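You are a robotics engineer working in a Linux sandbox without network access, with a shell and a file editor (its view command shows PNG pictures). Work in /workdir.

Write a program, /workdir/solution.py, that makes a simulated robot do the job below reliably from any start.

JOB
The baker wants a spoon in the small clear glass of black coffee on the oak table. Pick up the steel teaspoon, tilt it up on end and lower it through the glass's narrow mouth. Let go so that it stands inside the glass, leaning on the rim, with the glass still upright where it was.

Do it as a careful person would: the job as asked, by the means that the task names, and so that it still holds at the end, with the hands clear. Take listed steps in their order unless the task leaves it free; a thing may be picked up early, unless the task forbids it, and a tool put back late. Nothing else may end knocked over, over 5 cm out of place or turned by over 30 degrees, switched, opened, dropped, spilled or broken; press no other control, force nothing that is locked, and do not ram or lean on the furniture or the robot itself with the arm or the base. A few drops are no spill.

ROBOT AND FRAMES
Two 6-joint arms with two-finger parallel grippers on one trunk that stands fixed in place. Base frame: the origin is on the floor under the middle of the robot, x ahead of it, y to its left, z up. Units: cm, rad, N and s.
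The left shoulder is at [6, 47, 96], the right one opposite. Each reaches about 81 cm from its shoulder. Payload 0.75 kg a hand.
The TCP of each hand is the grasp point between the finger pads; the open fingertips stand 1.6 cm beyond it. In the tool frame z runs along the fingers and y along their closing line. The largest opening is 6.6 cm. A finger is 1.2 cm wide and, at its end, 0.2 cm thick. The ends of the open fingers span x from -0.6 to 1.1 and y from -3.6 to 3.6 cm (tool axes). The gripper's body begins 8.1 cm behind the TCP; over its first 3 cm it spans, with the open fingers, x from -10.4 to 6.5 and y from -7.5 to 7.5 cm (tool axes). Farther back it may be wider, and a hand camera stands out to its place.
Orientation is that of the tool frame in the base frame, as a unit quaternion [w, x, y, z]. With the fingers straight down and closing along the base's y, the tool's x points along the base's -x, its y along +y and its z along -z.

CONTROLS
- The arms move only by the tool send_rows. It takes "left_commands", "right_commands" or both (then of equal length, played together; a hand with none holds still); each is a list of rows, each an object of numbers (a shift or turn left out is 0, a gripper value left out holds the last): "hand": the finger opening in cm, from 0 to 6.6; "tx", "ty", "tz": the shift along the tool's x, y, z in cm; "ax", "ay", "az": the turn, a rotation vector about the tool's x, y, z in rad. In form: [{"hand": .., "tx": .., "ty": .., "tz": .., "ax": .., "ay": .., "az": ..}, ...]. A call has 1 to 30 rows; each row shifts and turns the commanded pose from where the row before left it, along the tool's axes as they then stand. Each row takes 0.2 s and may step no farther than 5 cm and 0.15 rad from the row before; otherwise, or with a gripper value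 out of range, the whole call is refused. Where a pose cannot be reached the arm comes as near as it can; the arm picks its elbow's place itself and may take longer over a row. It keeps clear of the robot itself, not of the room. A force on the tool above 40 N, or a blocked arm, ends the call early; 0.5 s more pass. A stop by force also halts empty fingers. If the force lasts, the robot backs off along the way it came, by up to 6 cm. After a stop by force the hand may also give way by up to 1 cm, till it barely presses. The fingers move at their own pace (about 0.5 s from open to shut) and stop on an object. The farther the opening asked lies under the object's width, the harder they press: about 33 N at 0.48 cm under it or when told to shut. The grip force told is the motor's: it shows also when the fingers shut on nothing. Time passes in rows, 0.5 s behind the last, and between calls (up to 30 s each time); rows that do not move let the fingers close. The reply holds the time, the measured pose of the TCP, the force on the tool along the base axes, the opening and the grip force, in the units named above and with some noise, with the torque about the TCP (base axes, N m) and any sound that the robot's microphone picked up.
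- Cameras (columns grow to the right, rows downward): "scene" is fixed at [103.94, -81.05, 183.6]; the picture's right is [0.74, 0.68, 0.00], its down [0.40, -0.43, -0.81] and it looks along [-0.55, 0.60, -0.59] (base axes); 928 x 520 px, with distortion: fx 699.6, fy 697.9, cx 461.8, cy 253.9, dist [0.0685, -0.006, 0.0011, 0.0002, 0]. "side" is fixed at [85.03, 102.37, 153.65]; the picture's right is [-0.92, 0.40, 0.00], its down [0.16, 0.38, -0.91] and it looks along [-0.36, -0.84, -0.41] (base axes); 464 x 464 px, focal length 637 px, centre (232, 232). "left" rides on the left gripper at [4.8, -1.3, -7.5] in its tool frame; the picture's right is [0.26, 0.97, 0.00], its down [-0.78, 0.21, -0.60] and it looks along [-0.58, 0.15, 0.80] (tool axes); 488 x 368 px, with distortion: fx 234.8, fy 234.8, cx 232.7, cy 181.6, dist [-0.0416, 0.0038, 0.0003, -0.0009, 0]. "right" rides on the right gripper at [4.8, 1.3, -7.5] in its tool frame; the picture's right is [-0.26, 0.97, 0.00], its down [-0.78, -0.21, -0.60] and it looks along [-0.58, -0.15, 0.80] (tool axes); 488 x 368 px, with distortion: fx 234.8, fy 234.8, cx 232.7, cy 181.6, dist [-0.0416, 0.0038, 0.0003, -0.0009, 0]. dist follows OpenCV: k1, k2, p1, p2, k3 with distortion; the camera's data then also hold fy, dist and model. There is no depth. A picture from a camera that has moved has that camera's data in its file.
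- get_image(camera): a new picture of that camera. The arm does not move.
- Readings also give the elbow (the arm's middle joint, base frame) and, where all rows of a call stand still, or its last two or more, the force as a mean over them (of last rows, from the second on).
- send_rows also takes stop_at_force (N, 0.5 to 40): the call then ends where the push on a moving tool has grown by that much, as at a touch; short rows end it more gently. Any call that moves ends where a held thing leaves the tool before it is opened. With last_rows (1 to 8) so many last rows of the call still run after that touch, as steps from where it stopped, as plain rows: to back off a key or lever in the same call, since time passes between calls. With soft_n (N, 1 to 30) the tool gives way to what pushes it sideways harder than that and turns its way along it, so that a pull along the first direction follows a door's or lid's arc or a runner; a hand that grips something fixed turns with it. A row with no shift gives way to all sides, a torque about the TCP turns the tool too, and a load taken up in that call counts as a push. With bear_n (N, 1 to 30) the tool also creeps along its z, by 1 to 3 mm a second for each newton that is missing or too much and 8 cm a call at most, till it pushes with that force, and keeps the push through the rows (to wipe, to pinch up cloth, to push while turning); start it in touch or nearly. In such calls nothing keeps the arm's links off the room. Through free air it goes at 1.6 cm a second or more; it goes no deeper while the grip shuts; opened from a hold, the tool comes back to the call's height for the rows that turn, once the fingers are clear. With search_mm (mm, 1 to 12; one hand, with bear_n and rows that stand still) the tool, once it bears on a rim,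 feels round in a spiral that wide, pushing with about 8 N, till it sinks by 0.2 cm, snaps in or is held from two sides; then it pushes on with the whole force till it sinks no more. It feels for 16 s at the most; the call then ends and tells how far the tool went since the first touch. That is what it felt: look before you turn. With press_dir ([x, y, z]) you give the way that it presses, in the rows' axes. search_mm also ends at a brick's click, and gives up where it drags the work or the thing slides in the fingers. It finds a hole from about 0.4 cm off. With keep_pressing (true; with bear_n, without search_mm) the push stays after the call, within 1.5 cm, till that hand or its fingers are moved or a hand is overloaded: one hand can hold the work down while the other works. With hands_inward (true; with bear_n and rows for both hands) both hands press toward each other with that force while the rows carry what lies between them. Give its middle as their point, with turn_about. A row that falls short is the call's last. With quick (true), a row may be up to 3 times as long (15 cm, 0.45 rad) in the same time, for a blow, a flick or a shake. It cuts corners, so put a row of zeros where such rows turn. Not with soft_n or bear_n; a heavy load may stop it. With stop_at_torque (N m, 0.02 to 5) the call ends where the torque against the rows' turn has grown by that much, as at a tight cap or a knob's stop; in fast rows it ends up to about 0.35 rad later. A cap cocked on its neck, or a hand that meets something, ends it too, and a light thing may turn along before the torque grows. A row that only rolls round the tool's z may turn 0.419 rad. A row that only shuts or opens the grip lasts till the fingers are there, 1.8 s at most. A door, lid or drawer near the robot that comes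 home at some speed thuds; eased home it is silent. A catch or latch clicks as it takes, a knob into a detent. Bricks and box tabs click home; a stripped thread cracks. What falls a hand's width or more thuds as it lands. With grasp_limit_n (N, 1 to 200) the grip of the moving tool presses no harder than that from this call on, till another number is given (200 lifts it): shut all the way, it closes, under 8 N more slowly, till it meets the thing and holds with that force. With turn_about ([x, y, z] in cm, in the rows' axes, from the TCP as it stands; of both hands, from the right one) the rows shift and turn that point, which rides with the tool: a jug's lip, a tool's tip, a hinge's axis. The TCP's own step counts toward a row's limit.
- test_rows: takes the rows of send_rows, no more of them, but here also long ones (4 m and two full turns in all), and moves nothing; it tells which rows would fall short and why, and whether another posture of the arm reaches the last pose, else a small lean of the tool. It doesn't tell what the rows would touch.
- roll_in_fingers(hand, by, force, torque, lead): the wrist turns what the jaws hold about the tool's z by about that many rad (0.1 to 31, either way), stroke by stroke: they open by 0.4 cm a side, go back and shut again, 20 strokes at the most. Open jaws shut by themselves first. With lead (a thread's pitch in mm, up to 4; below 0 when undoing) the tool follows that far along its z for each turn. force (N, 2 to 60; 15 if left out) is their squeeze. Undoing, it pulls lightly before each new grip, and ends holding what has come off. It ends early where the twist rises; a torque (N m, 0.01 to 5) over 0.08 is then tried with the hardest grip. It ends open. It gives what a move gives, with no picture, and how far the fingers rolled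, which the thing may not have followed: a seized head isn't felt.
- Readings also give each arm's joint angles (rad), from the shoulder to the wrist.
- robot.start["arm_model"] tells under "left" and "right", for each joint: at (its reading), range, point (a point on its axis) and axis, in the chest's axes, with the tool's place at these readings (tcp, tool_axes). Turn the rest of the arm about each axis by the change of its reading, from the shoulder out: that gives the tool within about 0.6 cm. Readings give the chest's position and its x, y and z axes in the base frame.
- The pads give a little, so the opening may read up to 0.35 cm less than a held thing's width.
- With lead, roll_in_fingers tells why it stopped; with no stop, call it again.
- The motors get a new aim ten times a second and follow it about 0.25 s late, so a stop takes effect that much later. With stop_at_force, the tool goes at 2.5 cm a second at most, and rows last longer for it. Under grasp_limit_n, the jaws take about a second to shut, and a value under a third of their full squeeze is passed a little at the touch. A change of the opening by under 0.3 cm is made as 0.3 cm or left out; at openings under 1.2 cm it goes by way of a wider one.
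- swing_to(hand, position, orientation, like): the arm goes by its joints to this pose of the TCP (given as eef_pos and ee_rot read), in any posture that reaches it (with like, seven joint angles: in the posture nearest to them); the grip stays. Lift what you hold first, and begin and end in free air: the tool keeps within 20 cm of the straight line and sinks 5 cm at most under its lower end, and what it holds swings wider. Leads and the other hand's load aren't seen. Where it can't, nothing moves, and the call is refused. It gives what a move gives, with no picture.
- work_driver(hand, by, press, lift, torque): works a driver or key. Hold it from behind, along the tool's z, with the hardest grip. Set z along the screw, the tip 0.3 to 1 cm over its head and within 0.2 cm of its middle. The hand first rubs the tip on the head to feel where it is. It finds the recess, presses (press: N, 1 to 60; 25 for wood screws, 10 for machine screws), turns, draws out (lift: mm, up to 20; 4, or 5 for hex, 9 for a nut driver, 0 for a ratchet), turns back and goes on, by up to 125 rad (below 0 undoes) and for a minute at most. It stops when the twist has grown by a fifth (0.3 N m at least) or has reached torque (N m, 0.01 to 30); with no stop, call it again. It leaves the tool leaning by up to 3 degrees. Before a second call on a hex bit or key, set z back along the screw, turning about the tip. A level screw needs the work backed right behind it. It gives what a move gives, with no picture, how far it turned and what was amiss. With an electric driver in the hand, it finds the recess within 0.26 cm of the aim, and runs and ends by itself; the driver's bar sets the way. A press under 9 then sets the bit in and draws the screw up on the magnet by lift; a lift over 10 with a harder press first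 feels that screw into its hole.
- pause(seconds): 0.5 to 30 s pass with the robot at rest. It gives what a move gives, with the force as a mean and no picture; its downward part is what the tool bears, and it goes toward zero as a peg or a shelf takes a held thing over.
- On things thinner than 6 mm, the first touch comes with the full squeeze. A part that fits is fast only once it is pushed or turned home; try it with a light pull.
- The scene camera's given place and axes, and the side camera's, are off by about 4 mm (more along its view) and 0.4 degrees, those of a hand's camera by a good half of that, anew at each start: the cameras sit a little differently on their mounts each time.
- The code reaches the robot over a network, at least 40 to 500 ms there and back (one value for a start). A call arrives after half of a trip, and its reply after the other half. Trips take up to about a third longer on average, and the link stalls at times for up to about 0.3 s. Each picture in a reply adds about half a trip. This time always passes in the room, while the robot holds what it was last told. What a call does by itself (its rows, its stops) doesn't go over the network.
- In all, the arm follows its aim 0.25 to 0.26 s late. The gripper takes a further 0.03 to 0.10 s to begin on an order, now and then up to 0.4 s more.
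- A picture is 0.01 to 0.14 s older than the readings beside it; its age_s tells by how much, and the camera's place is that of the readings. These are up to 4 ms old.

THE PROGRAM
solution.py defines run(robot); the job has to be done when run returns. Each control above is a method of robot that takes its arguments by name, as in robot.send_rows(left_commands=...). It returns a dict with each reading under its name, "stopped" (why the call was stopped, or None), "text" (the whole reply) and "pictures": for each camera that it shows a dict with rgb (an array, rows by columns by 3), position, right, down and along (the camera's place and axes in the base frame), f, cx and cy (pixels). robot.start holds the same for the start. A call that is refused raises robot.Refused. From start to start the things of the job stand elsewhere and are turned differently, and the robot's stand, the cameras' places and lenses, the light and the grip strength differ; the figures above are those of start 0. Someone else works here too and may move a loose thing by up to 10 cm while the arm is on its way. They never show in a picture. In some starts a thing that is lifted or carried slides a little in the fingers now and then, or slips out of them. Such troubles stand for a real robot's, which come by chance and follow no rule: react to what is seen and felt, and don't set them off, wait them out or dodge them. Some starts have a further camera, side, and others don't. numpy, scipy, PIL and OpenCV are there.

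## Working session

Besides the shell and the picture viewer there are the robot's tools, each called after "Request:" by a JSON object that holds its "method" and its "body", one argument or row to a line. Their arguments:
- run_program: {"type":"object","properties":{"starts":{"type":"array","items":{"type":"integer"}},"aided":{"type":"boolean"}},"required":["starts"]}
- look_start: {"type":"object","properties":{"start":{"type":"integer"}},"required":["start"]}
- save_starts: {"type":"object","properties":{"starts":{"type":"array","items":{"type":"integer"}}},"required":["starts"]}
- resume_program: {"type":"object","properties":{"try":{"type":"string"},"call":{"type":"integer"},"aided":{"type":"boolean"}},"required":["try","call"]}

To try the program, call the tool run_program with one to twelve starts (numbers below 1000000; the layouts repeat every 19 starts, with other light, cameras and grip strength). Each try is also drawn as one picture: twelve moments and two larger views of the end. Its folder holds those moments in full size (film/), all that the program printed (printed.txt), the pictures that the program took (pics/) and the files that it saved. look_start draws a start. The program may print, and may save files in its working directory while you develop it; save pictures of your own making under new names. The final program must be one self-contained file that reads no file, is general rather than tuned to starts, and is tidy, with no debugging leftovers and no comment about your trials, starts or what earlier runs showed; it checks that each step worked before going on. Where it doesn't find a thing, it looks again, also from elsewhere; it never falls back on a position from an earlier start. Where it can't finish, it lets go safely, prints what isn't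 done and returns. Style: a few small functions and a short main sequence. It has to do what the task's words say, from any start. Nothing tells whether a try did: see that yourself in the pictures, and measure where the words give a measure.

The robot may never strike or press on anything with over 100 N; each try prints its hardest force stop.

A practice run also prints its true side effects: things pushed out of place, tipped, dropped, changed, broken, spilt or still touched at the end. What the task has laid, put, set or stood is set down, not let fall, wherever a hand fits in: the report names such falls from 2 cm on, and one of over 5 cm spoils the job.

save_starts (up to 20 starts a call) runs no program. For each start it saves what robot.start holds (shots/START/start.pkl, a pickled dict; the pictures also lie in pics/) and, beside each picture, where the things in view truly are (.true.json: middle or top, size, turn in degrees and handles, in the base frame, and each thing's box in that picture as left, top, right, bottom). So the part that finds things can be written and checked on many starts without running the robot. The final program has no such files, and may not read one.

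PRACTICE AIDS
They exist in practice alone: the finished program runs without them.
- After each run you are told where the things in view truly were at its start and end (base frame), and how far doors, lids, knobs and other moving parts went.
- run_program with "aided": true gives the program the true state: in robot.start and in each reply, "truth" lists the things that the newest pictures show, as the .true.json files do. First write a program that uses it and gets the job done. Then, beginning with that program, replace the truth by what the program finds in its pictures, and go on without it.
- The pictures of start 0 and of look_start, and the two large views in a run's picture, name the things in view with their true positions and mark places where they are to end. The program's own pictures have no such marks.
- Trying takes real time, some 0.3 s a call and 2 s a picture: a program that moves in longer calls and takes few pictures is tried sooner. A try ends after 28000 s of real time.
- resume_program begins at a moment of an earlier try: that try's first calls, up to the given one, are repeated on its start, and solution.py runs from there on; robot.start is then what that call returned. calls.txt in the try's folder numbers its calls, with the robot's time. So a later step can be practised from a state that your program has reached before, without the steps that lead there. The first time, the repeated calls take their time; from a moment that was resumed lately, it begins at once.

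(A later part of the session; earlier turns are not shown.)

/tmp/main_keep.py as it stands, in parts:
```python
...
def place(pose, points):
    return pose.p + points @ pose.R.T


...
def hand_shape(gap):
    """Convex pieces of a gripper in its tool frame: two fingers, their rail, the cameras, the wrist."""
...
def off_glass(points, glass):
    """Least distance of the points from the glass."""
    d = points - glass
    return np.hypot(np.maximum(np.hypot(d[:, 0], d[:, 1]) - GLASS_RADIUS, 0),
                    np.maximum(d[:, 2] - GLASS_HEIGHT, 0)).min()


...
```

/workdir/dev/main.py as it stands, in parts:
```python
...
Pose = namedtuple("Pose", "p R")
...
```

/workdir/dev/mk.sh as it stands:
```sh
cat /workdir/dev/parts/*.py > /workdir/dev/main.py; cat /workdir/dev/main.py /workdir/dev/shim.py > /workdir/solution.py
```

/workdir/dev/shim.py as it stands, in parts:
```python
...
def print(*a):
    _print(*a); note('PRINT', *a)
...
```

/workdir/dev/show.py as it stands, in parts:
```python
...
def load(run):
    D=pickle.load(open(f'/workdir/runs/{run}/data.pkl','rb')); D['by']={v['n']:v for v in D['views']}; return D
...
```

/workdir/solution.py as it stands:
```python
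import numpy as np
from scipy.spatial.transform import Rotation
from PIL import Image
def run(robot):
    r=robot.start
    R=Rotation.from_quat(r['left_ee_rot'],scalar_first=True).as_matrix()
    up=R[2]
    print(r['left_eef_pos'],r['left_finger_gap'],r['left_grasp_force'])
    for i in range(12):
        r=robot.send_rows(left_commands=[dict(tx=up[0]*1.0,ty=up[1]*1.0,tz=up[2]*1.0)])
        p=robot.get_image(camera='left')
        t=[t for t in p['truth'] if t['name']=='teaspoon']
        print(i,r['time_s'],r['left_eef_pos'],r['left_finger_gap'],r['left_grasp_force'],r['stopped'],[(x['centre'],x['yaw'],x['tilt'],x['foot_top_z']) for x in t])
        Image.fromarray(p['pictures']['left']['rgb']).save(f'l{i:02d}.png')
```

```bash
cd /workdir; sh dev/mk.sh; for r in 17 2 12 13; do echo == $r; tac runs/010_start$r/log.txt | sed '/^pinched/q' | tac | grep -vE "^ +(view|tie [0-9]|travel|right|to )" | sed -E 's/ +/ /g; s/\[ /[/g; s/ \]/]/g' | cut -c1-130 | grep -v "track glass" | tail -38; done; grep -h "^load" runs/010*/log.txt | cut -c1-120
```

```text
== 17
load 0.5 tip [54.16 -2.34 100.61] by [-1.5 -0.88 -1.28] [97.64 10.61 7.31]
 left 103.4 [55.36 -1.45 113.78] 0.16 [-22.9, 15.1, -7.1] 
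 left 104.4 [55.52 -1.68 113.1] 0.16 [-15.8, 8.7, -3.2] 
 TRUTH teaspoon [56.4, -2.4, 108.6] 91.0 89 [101.4, 115.7]
load 0.53 tip [55.71 -1.65 101.97] by [-1.35 -0.9 -1.62] [97.46 9.96 4.89]
 left 108.7 [56.14 -2.22 111.93] 0.16 [9.7, -5.2, -1.6] 
 left 109.8 [56.21 -2.09 113.58] 0.16 [25.1, -16.3, 4.2] 
 left 110.8 [55.89 -2.2 112.86] 0.16 [21.4, -14.2, 4.0] 
 TRUTH teaspoon [56.7, -2.6, 108.4] 113.0 91 [101.3, 115.5]
 TRUTH teaspoon [56.6, -2.6, 108.4] 113.0 91 [101.3, 115.6]
load 0.57 tip [55.17 -1.75 102.02] by [-1.39 -1.48 -1.37] [76.8 10.9 7.12]
 left 114.5 [56.24 -1.96 110.56] 0.16 [26.9, -18.6, 5.2] 
 left 115.5 [56.23 -1.71 111.26] 0.16 [-0.2, -1.2, -6.4] 
 left 116.5 [56.22 -1.75 111.38] 0.16 [9.6, -5.6, 2.2] 
 left 117.5 [56.35 -1.82 110.88] 0.16 [14.3, -8.1, 5.1] 
 TRUTH teaspoon [57.1, -2.2, 106.4] 111.0 91 [99.3, 113.5]
load 0.52 tip [55.78 -1.02 100.] by [-1.31 -1.16 -1.43] [90.48 10.85 6.54]
entry [56.12 -2.12 101.78]
 left 121.9 [56.12 -2.4 107.32] 0.16 [26.2, -17.4, 2.9] 
 left 122.9 [56.08 -2.21 107.77] 0.16 [23.2, -19.0, 2.2] 
 left 124.3 [56.15 -2.14 104.94] 0.16 [23.1, -16.3, 0.6] 
 left 125.7 [56.17 -2.27 103.59] 0.16 [2.2, -0.4, 5.4] 
 left 126.7 [56.13 -2.17 102.62] 0.16 [-3.8, 2.9, 2.7] 
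 left 127.7 [56.04 -2.23 101.8] 0.16 [-3.0, 1.9, 3.8] 
 TRUTH teaspoon [56.5, -2.6, 97.3] 111.0 91 [90.2, 104.4]
 TRUTH teaspoon [56.5, -2.6, 97.2] 111.0 91 [90.1, 104.3]
 left 130.2 [56.06 -2.19 101.55] 3.96 [-13.4, 8.0, 0.8] 
 left 131.4 [54.45 2.6 102.98] 3.96 [18.3, -12.2, -0.6] 
 left 132.6 [53.83 3.25 107.53] 3.96 [8.8, -6.2, -4.2] 
 left 133.6 [53.84 3.25 107.76] 6.57 [17.2, -11.9, 0.0] 
 TRUTH teaspoon [56.9, -1.3, 96.5] 99.0 61 [90.0, 102.9]
 TRUTH coffee glass [56.4, 0.1, 94.3] -152.0 0 [90.0, 98.5]
find glass [55.64 -0.48 90.] 0.0 1.0 0.48 10
 left 144.9 [27.52 19.74 117.58] 6.57 [10.1, -12.1, 9.5] 
standing 128.43 0.21
 left 152.1 [27.73 20.3 118.61] 6.57 [-10.1, 9.4, -12.6] 
 left 153.1 [28.38 19.96 117.99] 6.57 [-9.7, 9.7, -12.9] 
PRINT The spoon stands in the glass. right 157.3 [29.18 -47.63 115.62] 6.6 [10.7, 0.0, 7.9] 
== 2
 tie failed 25 3
 TRUTH teaspoon [61.2, 2.1, 115.0] 55.0 101 [107.9, 122.0]
 left 186.1 [62.61 2.25 111.35] 0.15 [-13.2, 7.5, -3.3] 
 left 187.3 [61.85 1.77 110.93] 0.15 [30.4, -21.0, 8.8] 
 left 188.3 [61.66 1.77 112.37] 0.15 [-14.1, 8.8, -8.5] 
 left 189.3 [61.95 2.04 111.82] 0.15 [4.1, -3.1, 7.3] 
 TRUTH teaspoon [62.4, 1.5, 108.9] 76.0 99 [101.8, 116.0]
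 tie failed 25 0
load 0.68 tip [63.09 2.56 102.2] by [1.49 0.15 0.06] [-97.88 8.19 -3.47]
 left 192.5 [60.68 1.55 110.65] 0.15 [29.0, -19.6, 7.3] 
 left 193.5 [60.31 1.62 111.67] 0.15 [9.1, -8.1, -2.7] 
 TRUTH teaspoon [60.7, 1.1, 108.8] 79.0 98 [101.7, 116.0]
 tie failed 25 0
 TRUTH teaspoon [60.7, 1.1, 108.9] 79.0 98 [101.7, 116.0]
load 0.67 tip [61.41 2.15 102.11] by [1.53 0.18 0.12] [-97.57 8.35 -3.29]
 left 196.3 [60.61 1.74 109.54] 0.15 [26.4, -20.3, 5.1] 
 TRUTH teaspoon [61.1, 1.3, 106.7] 77.0 99 [99.5, 113.8]
 tie failed 25 0
 TRUTH teaspoon [61.2, 1.3, 106.7] 77.0 99 [99.5, 113.8]
load 0.68 tip [61.8 2.52 99.91] by [1.56 0.41 0.05] [-100.7 8.26 -4.54]
entry [60.43 1.47 100.52]
 left 199.6 [60.72 1.66 107.63] 0.15 [18.1, -12.5, 5.3] 
 left 200.8 [60.48 1.46 106.37] 0.15 [19.4, -10.9, 3.5] 
 left 202.7 [60.57 1.58 103.42] 0.15 [2.3, -0.6, 5.4] 
 left 203.8 [60.56 1.54 101.52] 0.15 [3.4, -0.8, 6.7] 
 left 204.8 [60.52 1.58 100.48] 0.15 [2.9, -0.4, 6.6] 
 TRUTH teaspoon [61.3, 1.1, 97.7] 78.0 99 [90.6, 104.9]
 left 206.8 [60.48 1.52 100.34] 3.95 [2.0, -0.3, 4.7] 
 left 208.0 [57.1 5.32 101.46] 3.95 [16.7, -12.3, -3.2] 
 left 209.4 [55.97 5.87 108.24] 3.95 [8.1, -4.8, -4.7] 
 left 210.4 [55.96 5.9 108.28] 6.6 [4.4, -4.1, -7.5] 
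 TRUTH teaspoon [61.0, 0.1, 97.1] 79.0 104 [90.0, 104.1]
 TRUTH coffee glass [61.1, 2.2, 94.3] -90.0 0 [90.0, 98.5]
find glass [61.68 2.16 90.] 0.0 1.0 0.47 11
 left 217.8 [26.14 14.34 115.2] 6.6 [1.7, -1.0, -7.1] 
 left 218.8 [26.52 13.96 117.06] 6.6 [-9.4, 14.4, -15.0] 
standing 48.41 0.27
PRINT The spoon stands in the glass. right 226.2 [27.86 -9.06 119.01] 6.6 [13.3, 21.4, 14.6] 
== 12
 left 155.2 [49.28 -1.22 112.1] 0.61 [-15.0, 23.6, -10.0] 
 TRUTH teaspoon [50.7, -1.4, 108.8] -162.0 85 [101.7, 116.0]
 TRUTH teaspoon [50.7, -1.4, 108.9] -162.0 85 [101.7, 116.0]
load 0.49 tip [49.09 -2.37 102.28] by [-0.26 -1.11 0.04] [50.05 1.6 6.59]
 left 160.2 [49.54 0.1 111.56] 0.17 [15.6, -26.6, 7.3] 
 left 161.5 [49.37 0.3 112.06] 0.17 [16.8, -26.4, 8.6] 
 TRUTH teaspoon [50.7, -0.2, 108.5] -147.0 101 [101.3, 115.6]
 TRUTH teaspoon [50.6, -0.2, 108.5] -147.0 101 [101.3, 115.6]
load 0.58 tip [48.77 -1.44 102.] by [-0.64 -1.61 0.12] [96.98 4.85 10.31]
 left 166.7 [49.59 -0.68 112.65] 0.17 [-13.8, 24.7, -11.4] 
 left 167.9 [49.79 -1. 112.15] 0.17 [-14.4, 23.1, -8.7] 
 TRUTH teaspoon [51.2, -1.3, 108.6] 174.0 93 [101.4, 115.7]
 TRUTH teaspoon [51.2, -1.3, 108.6] 175.0 93 [101.4, 115.7]
load 0.6 tip [49.47 -1.35 102.] by [-0.68 -1.45 -0.18] [96.11 4.77 9.75]
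 left 173.3 [49.69 -1.11 109.64] 0.17 [17.3, -27.8, 5.7] 
 left 174.7 [49.55 -0.93 110.5] 0.17 [3.2, -5.0, -6.7] 
 TRUTH teaspoon [50.7, -1.0, 106.8] 175.0 93 [99.6, 113.9]
 TRUTH teaspoon [50.7, -1.0, 106.9] 175.0 93 [99.7, 114.0]
load 0.62 tip [48.9 -1.12 100.31] by [-0.74 -1.48 -0.03] [90.37 4.48 9.61]
entry [49.78 -0.95 101.05]
 left 180.3 [49.75 -0.97 107.16] 0.17 [14.3, -24.5, 4.4] 
 left 181.9 [49.88 -0.97 104.79] 0.17 [5.3, -9.7, 3.9] 
 left 183.2 [49.84 -0.98 103.94] 0.17 [1.0, -3.2, 5.1] 
 left 184.6 [49.84 -0.9 101.98] 0.17 [-0.8, 4.4, 2.6] 
 left 185.9 [49.87 -0.97 101.16] 0.17 [1.8, -3.6, 5.4] 
 TRUTH teaspoon [51.0, -0.9, 97.2] 175.0 93 [90.1, 104.4]
 TRUTH teaspoon [51.0, -0.9, 97.2] 174.0 93 [90.1, 104.4]
 left 189.2 [49.76 -1.03 100.77] 3.97 [2.2, -6.0, 3.9] 
 left 190.7 [45.04 -0.43 103.06] 3.97 [11.5, -18.4, 0.0] 
 left 192.3 [44.51 0.17 106.48] 3.97 [5.1, -8.2, -4.5] 
 left 193.6 [44.52 0.16 106.59] 6.58 [7.4, -11.7, -1.3] 
 TRUTH teaspoon [50.7, -2.2, 96.5] 143.0 62 [89.8, 103.1]
 TRUTH coffee glass [49.6, -1.2, 94.3] 8.0 0 [90.0, 98.5]
find glass [49.35 -1.49 90.] 0.0 1.0 0.42 9
 left 203.0 [32.3 16.59 114.51] 6.58 [0.7, -1.7, -8.3] 
 left 205.3 [27.39 19.4 117.66] 6.58 [0.1, -1.2, -8.2] 
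standing 150.24 0.52
PRINT The spoon stands in the glass. right 213.0 [29.78 -46.25 116.74] 6.61 [12.4, 0.8, 9.0] 
== 13
 TRUTH teaspoon [49.2, 5.5, 109.4] -152.0 85 [102.3, 116.5]
 TRUTH teaspoon [49.2, 5.5, 109.4] -153.0 85 [102.3, 116.5]
load 0.56 tip [47.71 4.22 102.35] by [-0.87 -1.33 0.4] [5.27 -2.06 8.44]
 left 215.9 [50.5 6.83 110.85] 0.65 [12.2, -17.1, 2.7] 
 left 217.0 [50.21 7.06 111.26] 0.65 [13.5, -15.5, 0.9] 
 TRUTH teaspoon [50.1, 7.0, 109.0] -153.0 84 [101.9, 116.1]
 TRUTH teaspoon [50.1, 7.1, 109.0] -153.0 84 [101.9, 116.1]
load 0.54 tip [48.59 5.76 102.08] by [-1. -1.37 0.58] [7.65 -3.14 9.38]
 left 221.7 [49.1 5.75 111.57] 0.65 [2.4, 0.2, 5.0] 
 left 222.8 [49.45 5.44 111.28] 0.65 [-11.4, 13.8, -4.5] 
 TRUTH teaspoon [49.6, 5.7, 108.9] 102.0 88 [101.9, 116.0]
 TRUTH teaspoon [49.6, 5.7, 108.9] 101.0 88 [101.9, 116.0]
 TRUTH teaspoon [49.6, 5.7, 109.0] 101.0 88 [101.9, 116.0]
load 0.53 tip [48.82 5.27 102.03] by [-0.91 -1.64 0.42] [6.65 -1.35 9.88]
 left 227.3 [49.34 5.87 109.32] 0.65 [0.4, -2.8, 5.0] 
 TRUTH teaspoon [49.4, 6.2, 106.8] 105.0 87 [99.7, 113.8]
 TRUTH teaspoon [49.5, 6.2, 106.7] 106.0 87 [99.6, 113.7]
 TRUTH teaspoon [49.5, 6.2, 106.6] 106.0 87 [99.6, 113.7]
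load 0.58 tip [48.47 5.78 99.87] by [-1.14 -1.53 0.22] [8.52 -3.88 10.]
entry [49.55 5.77 100.34]
 left 232.1 [49.6 5.95 106.53] 0.65 [0.4, -2.4, 5.0] 
 left 233.6 [49.52 5.82 103.39] 0.62 [2.2, -0.8, 5.9] 
 left 234.9 [49.59 5.77 101.25] 0.62 [2.6, -0.7, 5.6] 
 left 236.2 [49.47 5.71 100.3] 0.62 [0.5, -2.9, 4.7] 
 TRUTH teaspoon [49.5, 6.1, 97.9] 115.0 87 [90.8, 104.9]
 TRUTH teaspoon [49.5, 6.1, 97.8] 115.0 87 [90.8, 104.9]
 left 239.3 [49.41 5.71 100.1] 4.03 [0.1, -0.5, 3.6] 
 left 240.6 [44.15 7.01 101.2] 4.03 [9.6, -13.7, -4.1] 
 left 242.3 [43.34 8.55 110.36] 4.03 [1.0, -0.4, -9.5] 
 left 243.4 [43.34 8.55 110.56] 6.6 [4.2, -3.8, -4.9] 
 TRUTH teaspoon [50.1, 5.3, 96.5] 135.0 64 [89.8, 103.2]
 TRUTH coffee glass [49.1, 6.3, 94.3] 123.0 0 [90.0, 98.5]
find glass [48.84 5.48 90.] 0.0 1.0 0.53 9
 left 253.2 [36.39 19.58 114.43] 6.6 [-1.5, 0.1, -9.5] 
 left 254.9 [31.04 19.72 117.59] 6.6 [0.5, -1.1, -8.5] 
 left 256.0 [29.41 18.25 117.12] 6.6 [13.4, -14.9, 15.3] 
standing 131.08 0.43
PRINT The spoon stands in the glass. right 266.5 [29.79 -47.45 115.95] 6.6 [10.2, -1.3, 10.3] 
load 0.55 tip [ 47.39  -1.1  102.32] by [-0.18 -0.17  0.26] [ 1.25 -0.34  1.86]
load 0.56 tip [ 48.7   -1.52 101.98] by [ 0.02 -0.08  0.4 ] [-3.1  -0.55  1.  ]
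load 0.54 tip [ 48.57  -1.66 101.15] by [-0.22 -0.1   0.34] [ 0.57 -0.65  1.97]
load 0.38 tip [ 58.04   1.61 102.09] by [ 0.76 -0.03 -1.35] [56.83 -1.13 -1.94]
load 0.48 tip [ 57.65   1.01 102.26] by [ 0.82 -0.35 -0.92] [15.72  0.95 -2.71]
load 0.54 tip [ 57.08   1.12 100.31] by [ 0.44  0.6  -0.17] [ 6.42 -1.84 -3.12]
load 0.55 tip [57.55  1.13 99.87] by [ 0.56  0.61 -0.64] [ 9.87 -2.98 -3.05]
load 0.66 tip [ 57.03   3.24 101.8 ] by [ 0.07 -0.43 -0.17] [-2.57  1.99 -0.03]
load 0.7 tip [ 56.98   3.93 100.13] by [ 0.16 -0.34 -0.07] [-2.18  1.51 -0.37]
load 0.49 tip [ 49.09  -2.37 102.28] by [-0.26 -1.11  0.04] [50.05  1.6   6.59]
load 0.58 tip [ 48.77  -1.44 102.  ] by [-0.64 -1.61  0.12] [96.98  4.85 10.31]
load 0.6 tip [ 49.47  -1.35 102.  ] by [-0.68 -1.45 -0.18] [96.11  4.77  9.75]
load 0.62 tip [ 48.9   -1.12 100.31] by [-0.74 -1.48 -0.03] [90.37  4.48  9.61]
load 0.56 tip [ 47.71   4.22 102.35] by [-0.87 -1.33  0.4 ] [ 5.27 -2.06  8.44]
load 0.54 tip [ 48.59   5.76 102.08] by [-1.   -1.37  0.58] [ 7.65 -3.14  9.38]
load 0.53 tip [ 48.82   5.27 102.03] by [-0.91 -1.64  0.42] [ 6.65 -1.35  9.88]
load 0.58 tip [48.47  5.78 99.87] by [-1.14 -1.53  0.22] [ 8.52 -3.88 10.  ]
load 0.59 tip [ 47.59   3.51 101.64] by [0.4  0.25 0.15] [-4.01  0.47 -2.44]
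load 0.6 tip [47.41  3.22 99.85] by [0.48 0.27 0.02] [-2.31  1.02 -2.39]
load 0.5 tip [ 54.16  -2.34 100.61] by [-1.5  -0.88 -1.28] [97.64 10.61  7.31]
load 0.53 tip [ 55.71  -1.65 101.97] by [-1.35 -0.9  -1.62] [97.46  9.96  4.89]
load 0.57 tip [ 55.17  -1.75 102.02] by [-1.39 -1.48 -1.37] [76.8  10.9   7.12]
load 0.52 tip [ 55.78  -1.02 100.  ] by [-1.31 -1.16 -1.43] [90.48 10.85  6.54]
load 0.59 tip [ 61.3    7.82 101.75] by [ 0.03  0.07 -0.17] [-3.52 -1.55  0.4 ]
load 0.63 tip [ 61.32   7.77 100.15] by [-0.04 -0.09 -0.04] [-2.89 -0.87  0.88]
load 0.68 tip [ 63.09   2.56 102.2 ] by [1.49 0.15 0.06] [-97.88   8.19  -3.47]
load 0.67 tip [ 61.41   2.15 102.11] by [1.53 0.18 0.12] [-97.57   8.35  -3.29]
load 0.68 tip [61.8   2.52 99.91] by [1.56 0.41 0.05] [-100.7     8.26   -4.54]
load 0.57 tip [ 45.12   0.89 102.05] by [ 1.5  -0.41  0.31] [-13.93   2.81  -8.74]
load 0.57 tip [ 43.85   1.46 101.74] by [ 1.62 -0.16  0.01] [-10.05   2.35  -9.02]
load 0.56 tip [43.82  1.52 99.77] by [ 1.8   0.33 -0.  ] [-14.95  -0.32 -10.31]
```

```bash
cd /workdir; cat dev/t10.py; cat dev/t11.py; python dev/t10.py 010_start17 010_start2 010_start12 010_start13 010_start10 010_start8 010_start0 010_start11 010_start15 010_start18
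```

```text
import sys,types; sys.path[:0]=['/workdir','/workdir/dev']
from solution import *
import show
def true_tip(S_):
    T=S_['truth']['teaspoon']; G=S_['truth']['coffee glass']; c=np.array(T['centre'])
    ax=unit(c-np.array(T['handles'][0])); t=T['tilt']*DEG; y=T['yaw']*DEG
    if T['tilt']>20 and T['tilt']<160: ax=np.array([abs(np.cos(t))*np.cos(y),abs(np.cos(t))*np.sin(y),-np.sin(t)])
    return c+7*ax+np.r_[S_['glass'][:2]-G['centre'][:2],0], ax
def views_of(D,S_):
    V=[show.view(D,n) for n in S_['views']]
    for v,b in zip(V,zip(*S_['backdrops'])): v.compare([show.view(D,n) for n in b])
    return V
if __name__=='__main__':
  for run in sys.argv[1:]:
    D=show.load(run)
    for k,S_ in enumerate(D['states']):
        if S_['was'] is None: continue
        tip,ax=true_tip(S_); was,sp=Pose(*S_['was']),Pose(*S_['spoon'])
        V=views_of(D,S_)
        print(run[4:],k,'h %.1f'%(tip[2]-98.5),'prior',place(was,SPOON_TIP)-tip,'%.0f'%(np.arccos(was.R[:,0]@ax)/DEG),'fit',place(sp,SPOON_TIP)-tip,'%.0f'%(np.arccos(sp.R[:,0]@ax)/DEG),np.array([fit([v],HELD._replace(spread=HELD.spread*0),sp)[1] for v in V[:2]]),'gap',S_['gap'])
import sys,types; sys.path[:0]=['/workdir','/workdir/dev']
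from solution import *
import show
from t10 import true_tip
from PIL import Image
tiles=[]
for a in sys.argv[1:]:
    run,k=a.split(':'); D=show.load(run); S_=D['states'][int(k)]
    V=[show.view(D,n) for n in S_['views']]
    for v,b in zip(V,S_['backdrops']):
        v.compare(show.view(D,b)); c0=S_['glass']+(0,0,10.5)
        z=15*np.linalg.norm(c0-v.pose.p)/v.f[0]; corner=v.pixels(c0)-np.array([90,190])/z
        M=np.array([[z,0,-corner[0]*z],[0,z,-corner[1]*z]]); w=lambda im: np.clip(cv2.warpAffine(im,M,(180,380),flags=cv2.INTER_CUBIC),0,255).astype(np.uint8)
        ims=[w(v.rgb),w(np.dstack([v.new*255]*3))]
        for im in ims[1:]:
            if S_['spoon'] is not None:
                m=v.silhouette([place(Pose(*S_['spoon']),p) for p in SPOON],corner,z,(180,380)); cv2.drawContours(im,cv2.findContours(m,1,1)[0],-1,(255,0,0),1)
            tip,ax=true_tip(S_); p=((v.pixels(np.array([tip,tip-14*ax]))-corner)*z).astype(int); cv2.line(im,p[0],p[1],(0,255,0),1)
        for im in ims:
            m=v.silhouette([S_['glass']+COFFEE],corner,z,(180,380)); cv2.drawContours(im,cv2.findContours(m,1,1)[0],-1,(0,255,255),1)
            for p in ((v.pixels(S_['glass']+circle(3.3,8.5))-corner)*z).astype(int): cv2.circle(im,p,1,(0,255,255),-1)
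        tiles.append(np.vstack(ims))
Image.fromarray(np.hstack(tiles)).save('/tmp/a.png')
start17 0 h 1.7 prior [1.39 1.26 1.7 ] 7 fit [-0.11  0.38  0.42] 5 [0.46 0.53] gap 0.16
start17 1 h 3.1 prior [1.39 2.19 1.98] 14 fit [0.04 1.3  0.37] 8 [0.42 0.58] gap 0.16
start17 2 h 2.9 prior [0.74 2.86 1.99] 18 fit [-0.65  1.38  0.62] 13 [0.53 0.56] gap 0.16
start17 3 h 0.9 prior [0.79 2.87 2.02] 18 fit [-0.53  1.71  0.6 ] 14 [0.45 0.55] gap 0.16
start2 0 h 3.5 prior [-1.66  0.05  0.15] 8 fit [-0.17  0.2   0.21] 0 [0.73 0.61] gap 0.15
start2 1 h 3.5 prior [-1.58  0.07  0.02] 8 fit [-0.05  0.25  0.15] 1 [0.69 0.68] gap 0.15
start2 2 h 1.3 prior [-1.77 -0.12  0.07] 8 fit [-0.21  0.29  0.13] 1 [0.67 0.65] gap 0.15
start12 0 h 3.4 prior [-0.58  0.7   0.31] 5 fit [-0.83 -0.41  0.35] 8 [0.39 0.56] gap 0.61
start12 1 h 3.1 prior [0.12 1.45 0.25] 6 fit [-0.52 -0.16  0.37] 5 [0.51 0.65] gap 0.17
start12 2 h 3.1 prior [-0.48  1.72  0.58] 10 fit [-1.16  0.27  0.39] 11 [0.58 0.65] gap 0.17
start12 3 h 1.4 prior [-0.49  1.7   0.44] 11 fit [-1.23  0.22  0.4 ] 11 [0.57 0.62] gap 0.17
start13 0 h 3.9 prior [ 0.23  1.19 -0.47] 6 fit [-0.64 -0.14 -0.08] 9 [0.39 0.64] gap 0.65
start13 1 h 3.5 prior [ 0.46  1.24 -0.53] 5 fit [-0.54 -0.13  0.04] 10 [0.4  0.68] gap 0.65
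start13 2 h 3.5 prior [ 0.49  1.85 -0.39] 8 fit [-0.42  0.21  0.03] 7 [0.43 0.68] gap 0.65
start13 3 h 1.1 prior [0.54 1.62 0.04] 7 fit [-0.6   0.1   0.26] 9 [0.41 0.64] gap 0.65
start10 0 h 3.7 prior [-0.71  0.68  1.29] 3 fit [ 0.05  0.65 -0.07] 5 [0.37 0.36] gap 0.65
start10 1 h 3.7 prior [-0.93  0.75  0.98] 5 fit [-0.11  0.41  0.05] 5 [0.31 0.58] gap 0.65
start10 2 h 1.6 prior [-0.63 -0.17  0.37] 4 fit [-0.19  0.42  0.2 ] 7 [0.35 0.66] gap 0.65
start10 3 h 1.3 prior [-0.85 -0.09  0.69] 4 fit [-0.29  0.52  0.04] 7 [0.45 0.65] gap 0.65
start8 0 h 3.1 prior [-1.    0.88  0.18] 8 fit [0.5  0.47 0.49] 4 [0.42 0.69] gap 0.62
start8 1 h 2.9 prior [-1.84  0.35  0.34] 12 fit [-0.22  0.19  0.35] 3 [0.48 0.65] gap 0.62
start8 2 h 1.0 prior [-1.8   0.02  0.28] 10 fit [0.01 0.35 0.28] 2 [0.37 0.64] gap 0.62
start0 0 h 3.6 prior [-0.07  0.51 -0.05] 2 fit [-0.25  0.34  0.22] 4 [0.47 0.7 ] gap 0.62
start0 1 h 3.3 prior [-0.25  0.48 -0.22] 2 fit [-0.23  0.4   0.18] 3 [0.43 0.63] gap 0.62
start0 2 h 2.4 prior [-0.04  0.57 -0.08] 3 fit [-0.26  0.47  0.27] 4 [0.45 0.63] gap 0.62
start11 0 h 3.2 prior [0.02 0.7  0.23] 3 fit [0.08 0.26 0.06] 1 [0.   0.66] gap 0.63
start11 1 h 1.6 prior [-0.01  0.7   0.06] 3 fit [ 0.15  0.36 -0.01] 1 [0.   0.67] gap 0.63
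start15 0 h 3.2 prior [-0.58 -0.   -0.18] 0 fit [-0.18  0.25 -0.03] 3 [0.54 0.64] gap 0.66
start15 1 h 1.3 prior [-0.54 -0.03  0.06] 1 fit [-0.07  0.24  0.08] 3 [0.59 0.58] gap 0.66
start18 0 h 3.2 prior [-0.13  0.13  0.23] 0 fit [-0.1   0.21  0.06] 1 [0.56 0.61] gap 0.65
start18 1 h 1.5 prior [-0.03  0.19  0.2 ] 0 fit [-0.07  0.09  0.16] 1 [0.62 0.61] gap 0.65
```

```bash
cd /workdir; python - <<'EOF'
import sys; sys.path[:0]=['/workdir','/workdir/dev']
import show
D=show.load('010_start17')
for S in D['states']: print(S['truth']['teaspoon']); 
print(S['truth']['coffee glass'])
EOF
grep -nE " 12[5-9]\.| 13[0-4]\." runs/010_start17/calls.txt
```

```text
{'name': 'teaspoon', 'centre': [55.9, -2.7, 107.1], 'size': [14.0, 2.9, 1.4], 'yaw': 145.0, 'tilt': 99, 'foot_top_z': [99.9, 114.2], 'handles': [[56.2, -2.9, 109.0]]}
{'name': 'teaspoon', 'centre': [56.4, -2.4, 108.6], 'size': [14.0, 2.9, 1.4], 'yaw': 91.0, 'tilt': 89, 'foot_top_z': [101.4, 115.7], 'handles': [[56.3, -2.8, 110.5]]}
{'name': 'teaspoon', 'centre': [56.6, -2.6, 108.4], 'size': [14.0, 2.9, 1.4], 'yaw': 113.0, 'tilt': 91, 'foot_top_z': [101.3, 115.6], 'handles': [[56.8, -3.1, 110.3]]}
{'name': 'teaspoon', 'centre': [57.1, -2.2, 106.4], 'size': [14.0, 2.9, 1.4], 'yaw': 111.0, 'tilt': 91, 'foot_top_z': [99.3, 113.5], 'handles': [[57.3, -2.7, 108.3]]}
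{'name': 'teaspoon', 'centre': [56.9, -1.3, 96.5], 'size': [14.0, 2.9, 1.4], 'yaw': 99.0, 'tilt': 61, 'foot_top_z': [90.0, 102.9], 'handles': [[57.0, -2.3, 98.1]]}
{'name': 'coffee glass', 'centre': [56.4, 0.1, 94.3], 'size': [6.6, 6.4, 8.5], 'yaw': -152.0, 'tilt': 0, 'foot_top_z': [90.0, 98.5]}
92:92 125.7 s send_rows
93:93 126.7 s send_rows
94:94 127.7 s send_rows
95:95 127.7 s get_image
96:96 128.0 s get_image
97:97 130.2 s send_rows
98:98 131.4 s send_rows
99:99 132.6 s send_rows
100:100 133.6 s send_rows
101:101 133.6 s get_image
```

```bash
cd /workdir; cat > solution.py <<'EOF'
import numpy as np
from scipy.spatial.transform import Rotation
from PIL import Image
def run(robot):
    def show(tag,r):
        p=robot.get_image(camera='right')
        print(tag,r['time_s'],r['left_eef_pos'],r['left_finger_gap'],[(x['centre'],x['yaw'],x['tilt'],x.get('handles')) for x in p['truth'] if x['name'] in('teaspoon','coffee glass')])
        Image.fromarray(p['pictures']['right']['rgb']).save(f'{tag}.png')
    r=robot.start
    show('a0',r)
    r=robot.send_rows(left_commands=[dict(hand=4.0)]); show('a1',r)
    r=robot.pause(seconds=1); show('a2',r)
    R=Rotation.from_quat(r['left_ee_rot'],scalar_first=True).as_matrix()
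    up=R[2]
    for i in range(6):
        v=up/6-[0,0,1]
        r=robot.send_rows(left_commands=[dict(tx=v[0],ty=v[1],tz=v[2])]); show(f'b{i}',r)
EOF
```

```text
(no output)
```

Request:
{"method": "resume_program", "body": {
  "try": "010_start17",
  "call": 96,
  "aided": true
}}

```text
start 17: the program ran to its end; ended at 137 s after 17 calls; force stops 0; side effects: none; picture: runs/012_start17/film.png
truly, at the start (base frame, cm): teaspoon middle [59.0, 23.2, 90.7], turned 110.0 degrees; coffee glass middle [56.5, -1.2, 94.3], turned -131.0 degrees
truly, at the end (base frame, cm): teaspoon middle [56.1, -1.5, 96.4], turned 85.0 degrees; coffee glass middle [56.4, 0.0, 94.3], turned -152.0 degrees; flour brush middle [71.4, -10.6, 93.9], turned 50.0 degrees; white dough scraper middle [87.5, 5.8, 90.8], turned 55.0 degrees; probe thermometer middle [82.9, -14.7, 91.0], turned 45.0 degrees; probe thermometer button middle [88.4, -9.2, 92.5], slid to -0.0 (shut 0.0, open 0.4)
truly, parts that move: probe thermometer button slides from 0 (shut) to 4 (open) mm: -0 at the start, -0 to -0 on the way, -0 at the end
a0 128.0 [56.73, -1.6, 100.99] 0.16 [([56.5, -2.6, 97.2], 111.0, 91, [[56.7, -3.1, 99.0]]), ([56.5, -1.2, 94.3], -131.0, 0, None)]
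a1 129.2 [56.74, -1.59, 100.96] 3.96 [([56.9, -2.6, 96.4], 108.0, 61, [[57.2, -3.5, 98.1]]), ([56.5, -1.2, 94.3], -131.0, 0, None)]
a2 131.0 [56.73, -1.59, 100.93] 3.96 [([56.9, -2.6, 96.4], 108.0, 61, [[57.2, -3.5, 98.1]]), ([56.5, -1.2, 94.3], -131.0, 0, None)]
b0 132.0 [56.14, -1.32, 100.39] 3.95 [([56.5, -2.6, 96.5], 102.0, 61, [[56.8, -3.5, 98.1]]), ([56.3, -1.1, 94.3], -135.0, 0, None)]
b1 133.0 [55.8, -0.64, 100.42] 3.96 [([56.3, -2.2, 96.4], 95.0, 61, [[56.4, -3.2, 98.1]]), ([56.3, -0.7, 94.3], -142.0, 0, None)]
b2 134.0 [55.66, 0.33, 100.46] 3.96 [([56.2, -1.6, 96.4], 87.0, 61, [[56.2, -2.6, 98.1]]), ([56.4, -0.1, 94.3], -150.0, 0, None)]
b3 135.0 [55.64, 1.37, 100.82] 3.96 [([56.1, -1.5, 96.4], 85.0, 61, [[56.1, -2.5, 98.1]]), ([56.4, 0.0, 94.3], -152.0, 0, None)]
b4 136.0 [55.29, 2.17, 101.48] 3.96 [([56.1, -1.5, 96.4], 85.0, 61, [[56.1, -2.5, 98.1]]), ([56.4, 0.0, 94.3], -152.0, 0, None)]
b5 137.0 [55.05, 3.07, 102.21] 3.96 [([56.1, -1.5, 96.4], 85.0, 61, [[56.1, -2.5, 98.1]]), ([56.4, 0.0, 94.3], -152.0, 0, None)]
```

```bash
cd /workdir; sh dev/mk.sh; python - <<'EOF'
from PIL import Image
ims=[Image.open(f'/workdir/runs/012_start17/{t}.png').crop((130,20,370,240)).resize((480,440),Image.BICUBIC) for t in ('a0','a2','b0','b1','b2','b4')]
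o=Image.new('RGB',(1440,880))
for i,m in enumerate(ims): o.paste(m.rotate(180),(480*(i%3),440*(i//3)))
o.save('/tmp/a.png')
import sys; sys.path[:0]=['/workdir','/workdir/dev']
import show
from solution import *
D=show.load('010_start17')
v=[v for v in D['views'] if abs(v['arms']['left'][0][0][2]-101.8)<.1][0]
P=Pose(*v['arms']['left'][0]); print(P, v['glass'], off_glass(place(P,np.vstack(hand_shape(4))),v['glass']))
EOF
```

```text
Pose(p=array([ 56.04,  -2.23, 101.8 ]), R=array([[ 0.03, -0.95,  0.32],
       [-0.49, -0.29, -0.82],
       [ 0.87, -0.13, -0.48]])) [55.75 -1.84 90.  ] 2.159473222392762
```

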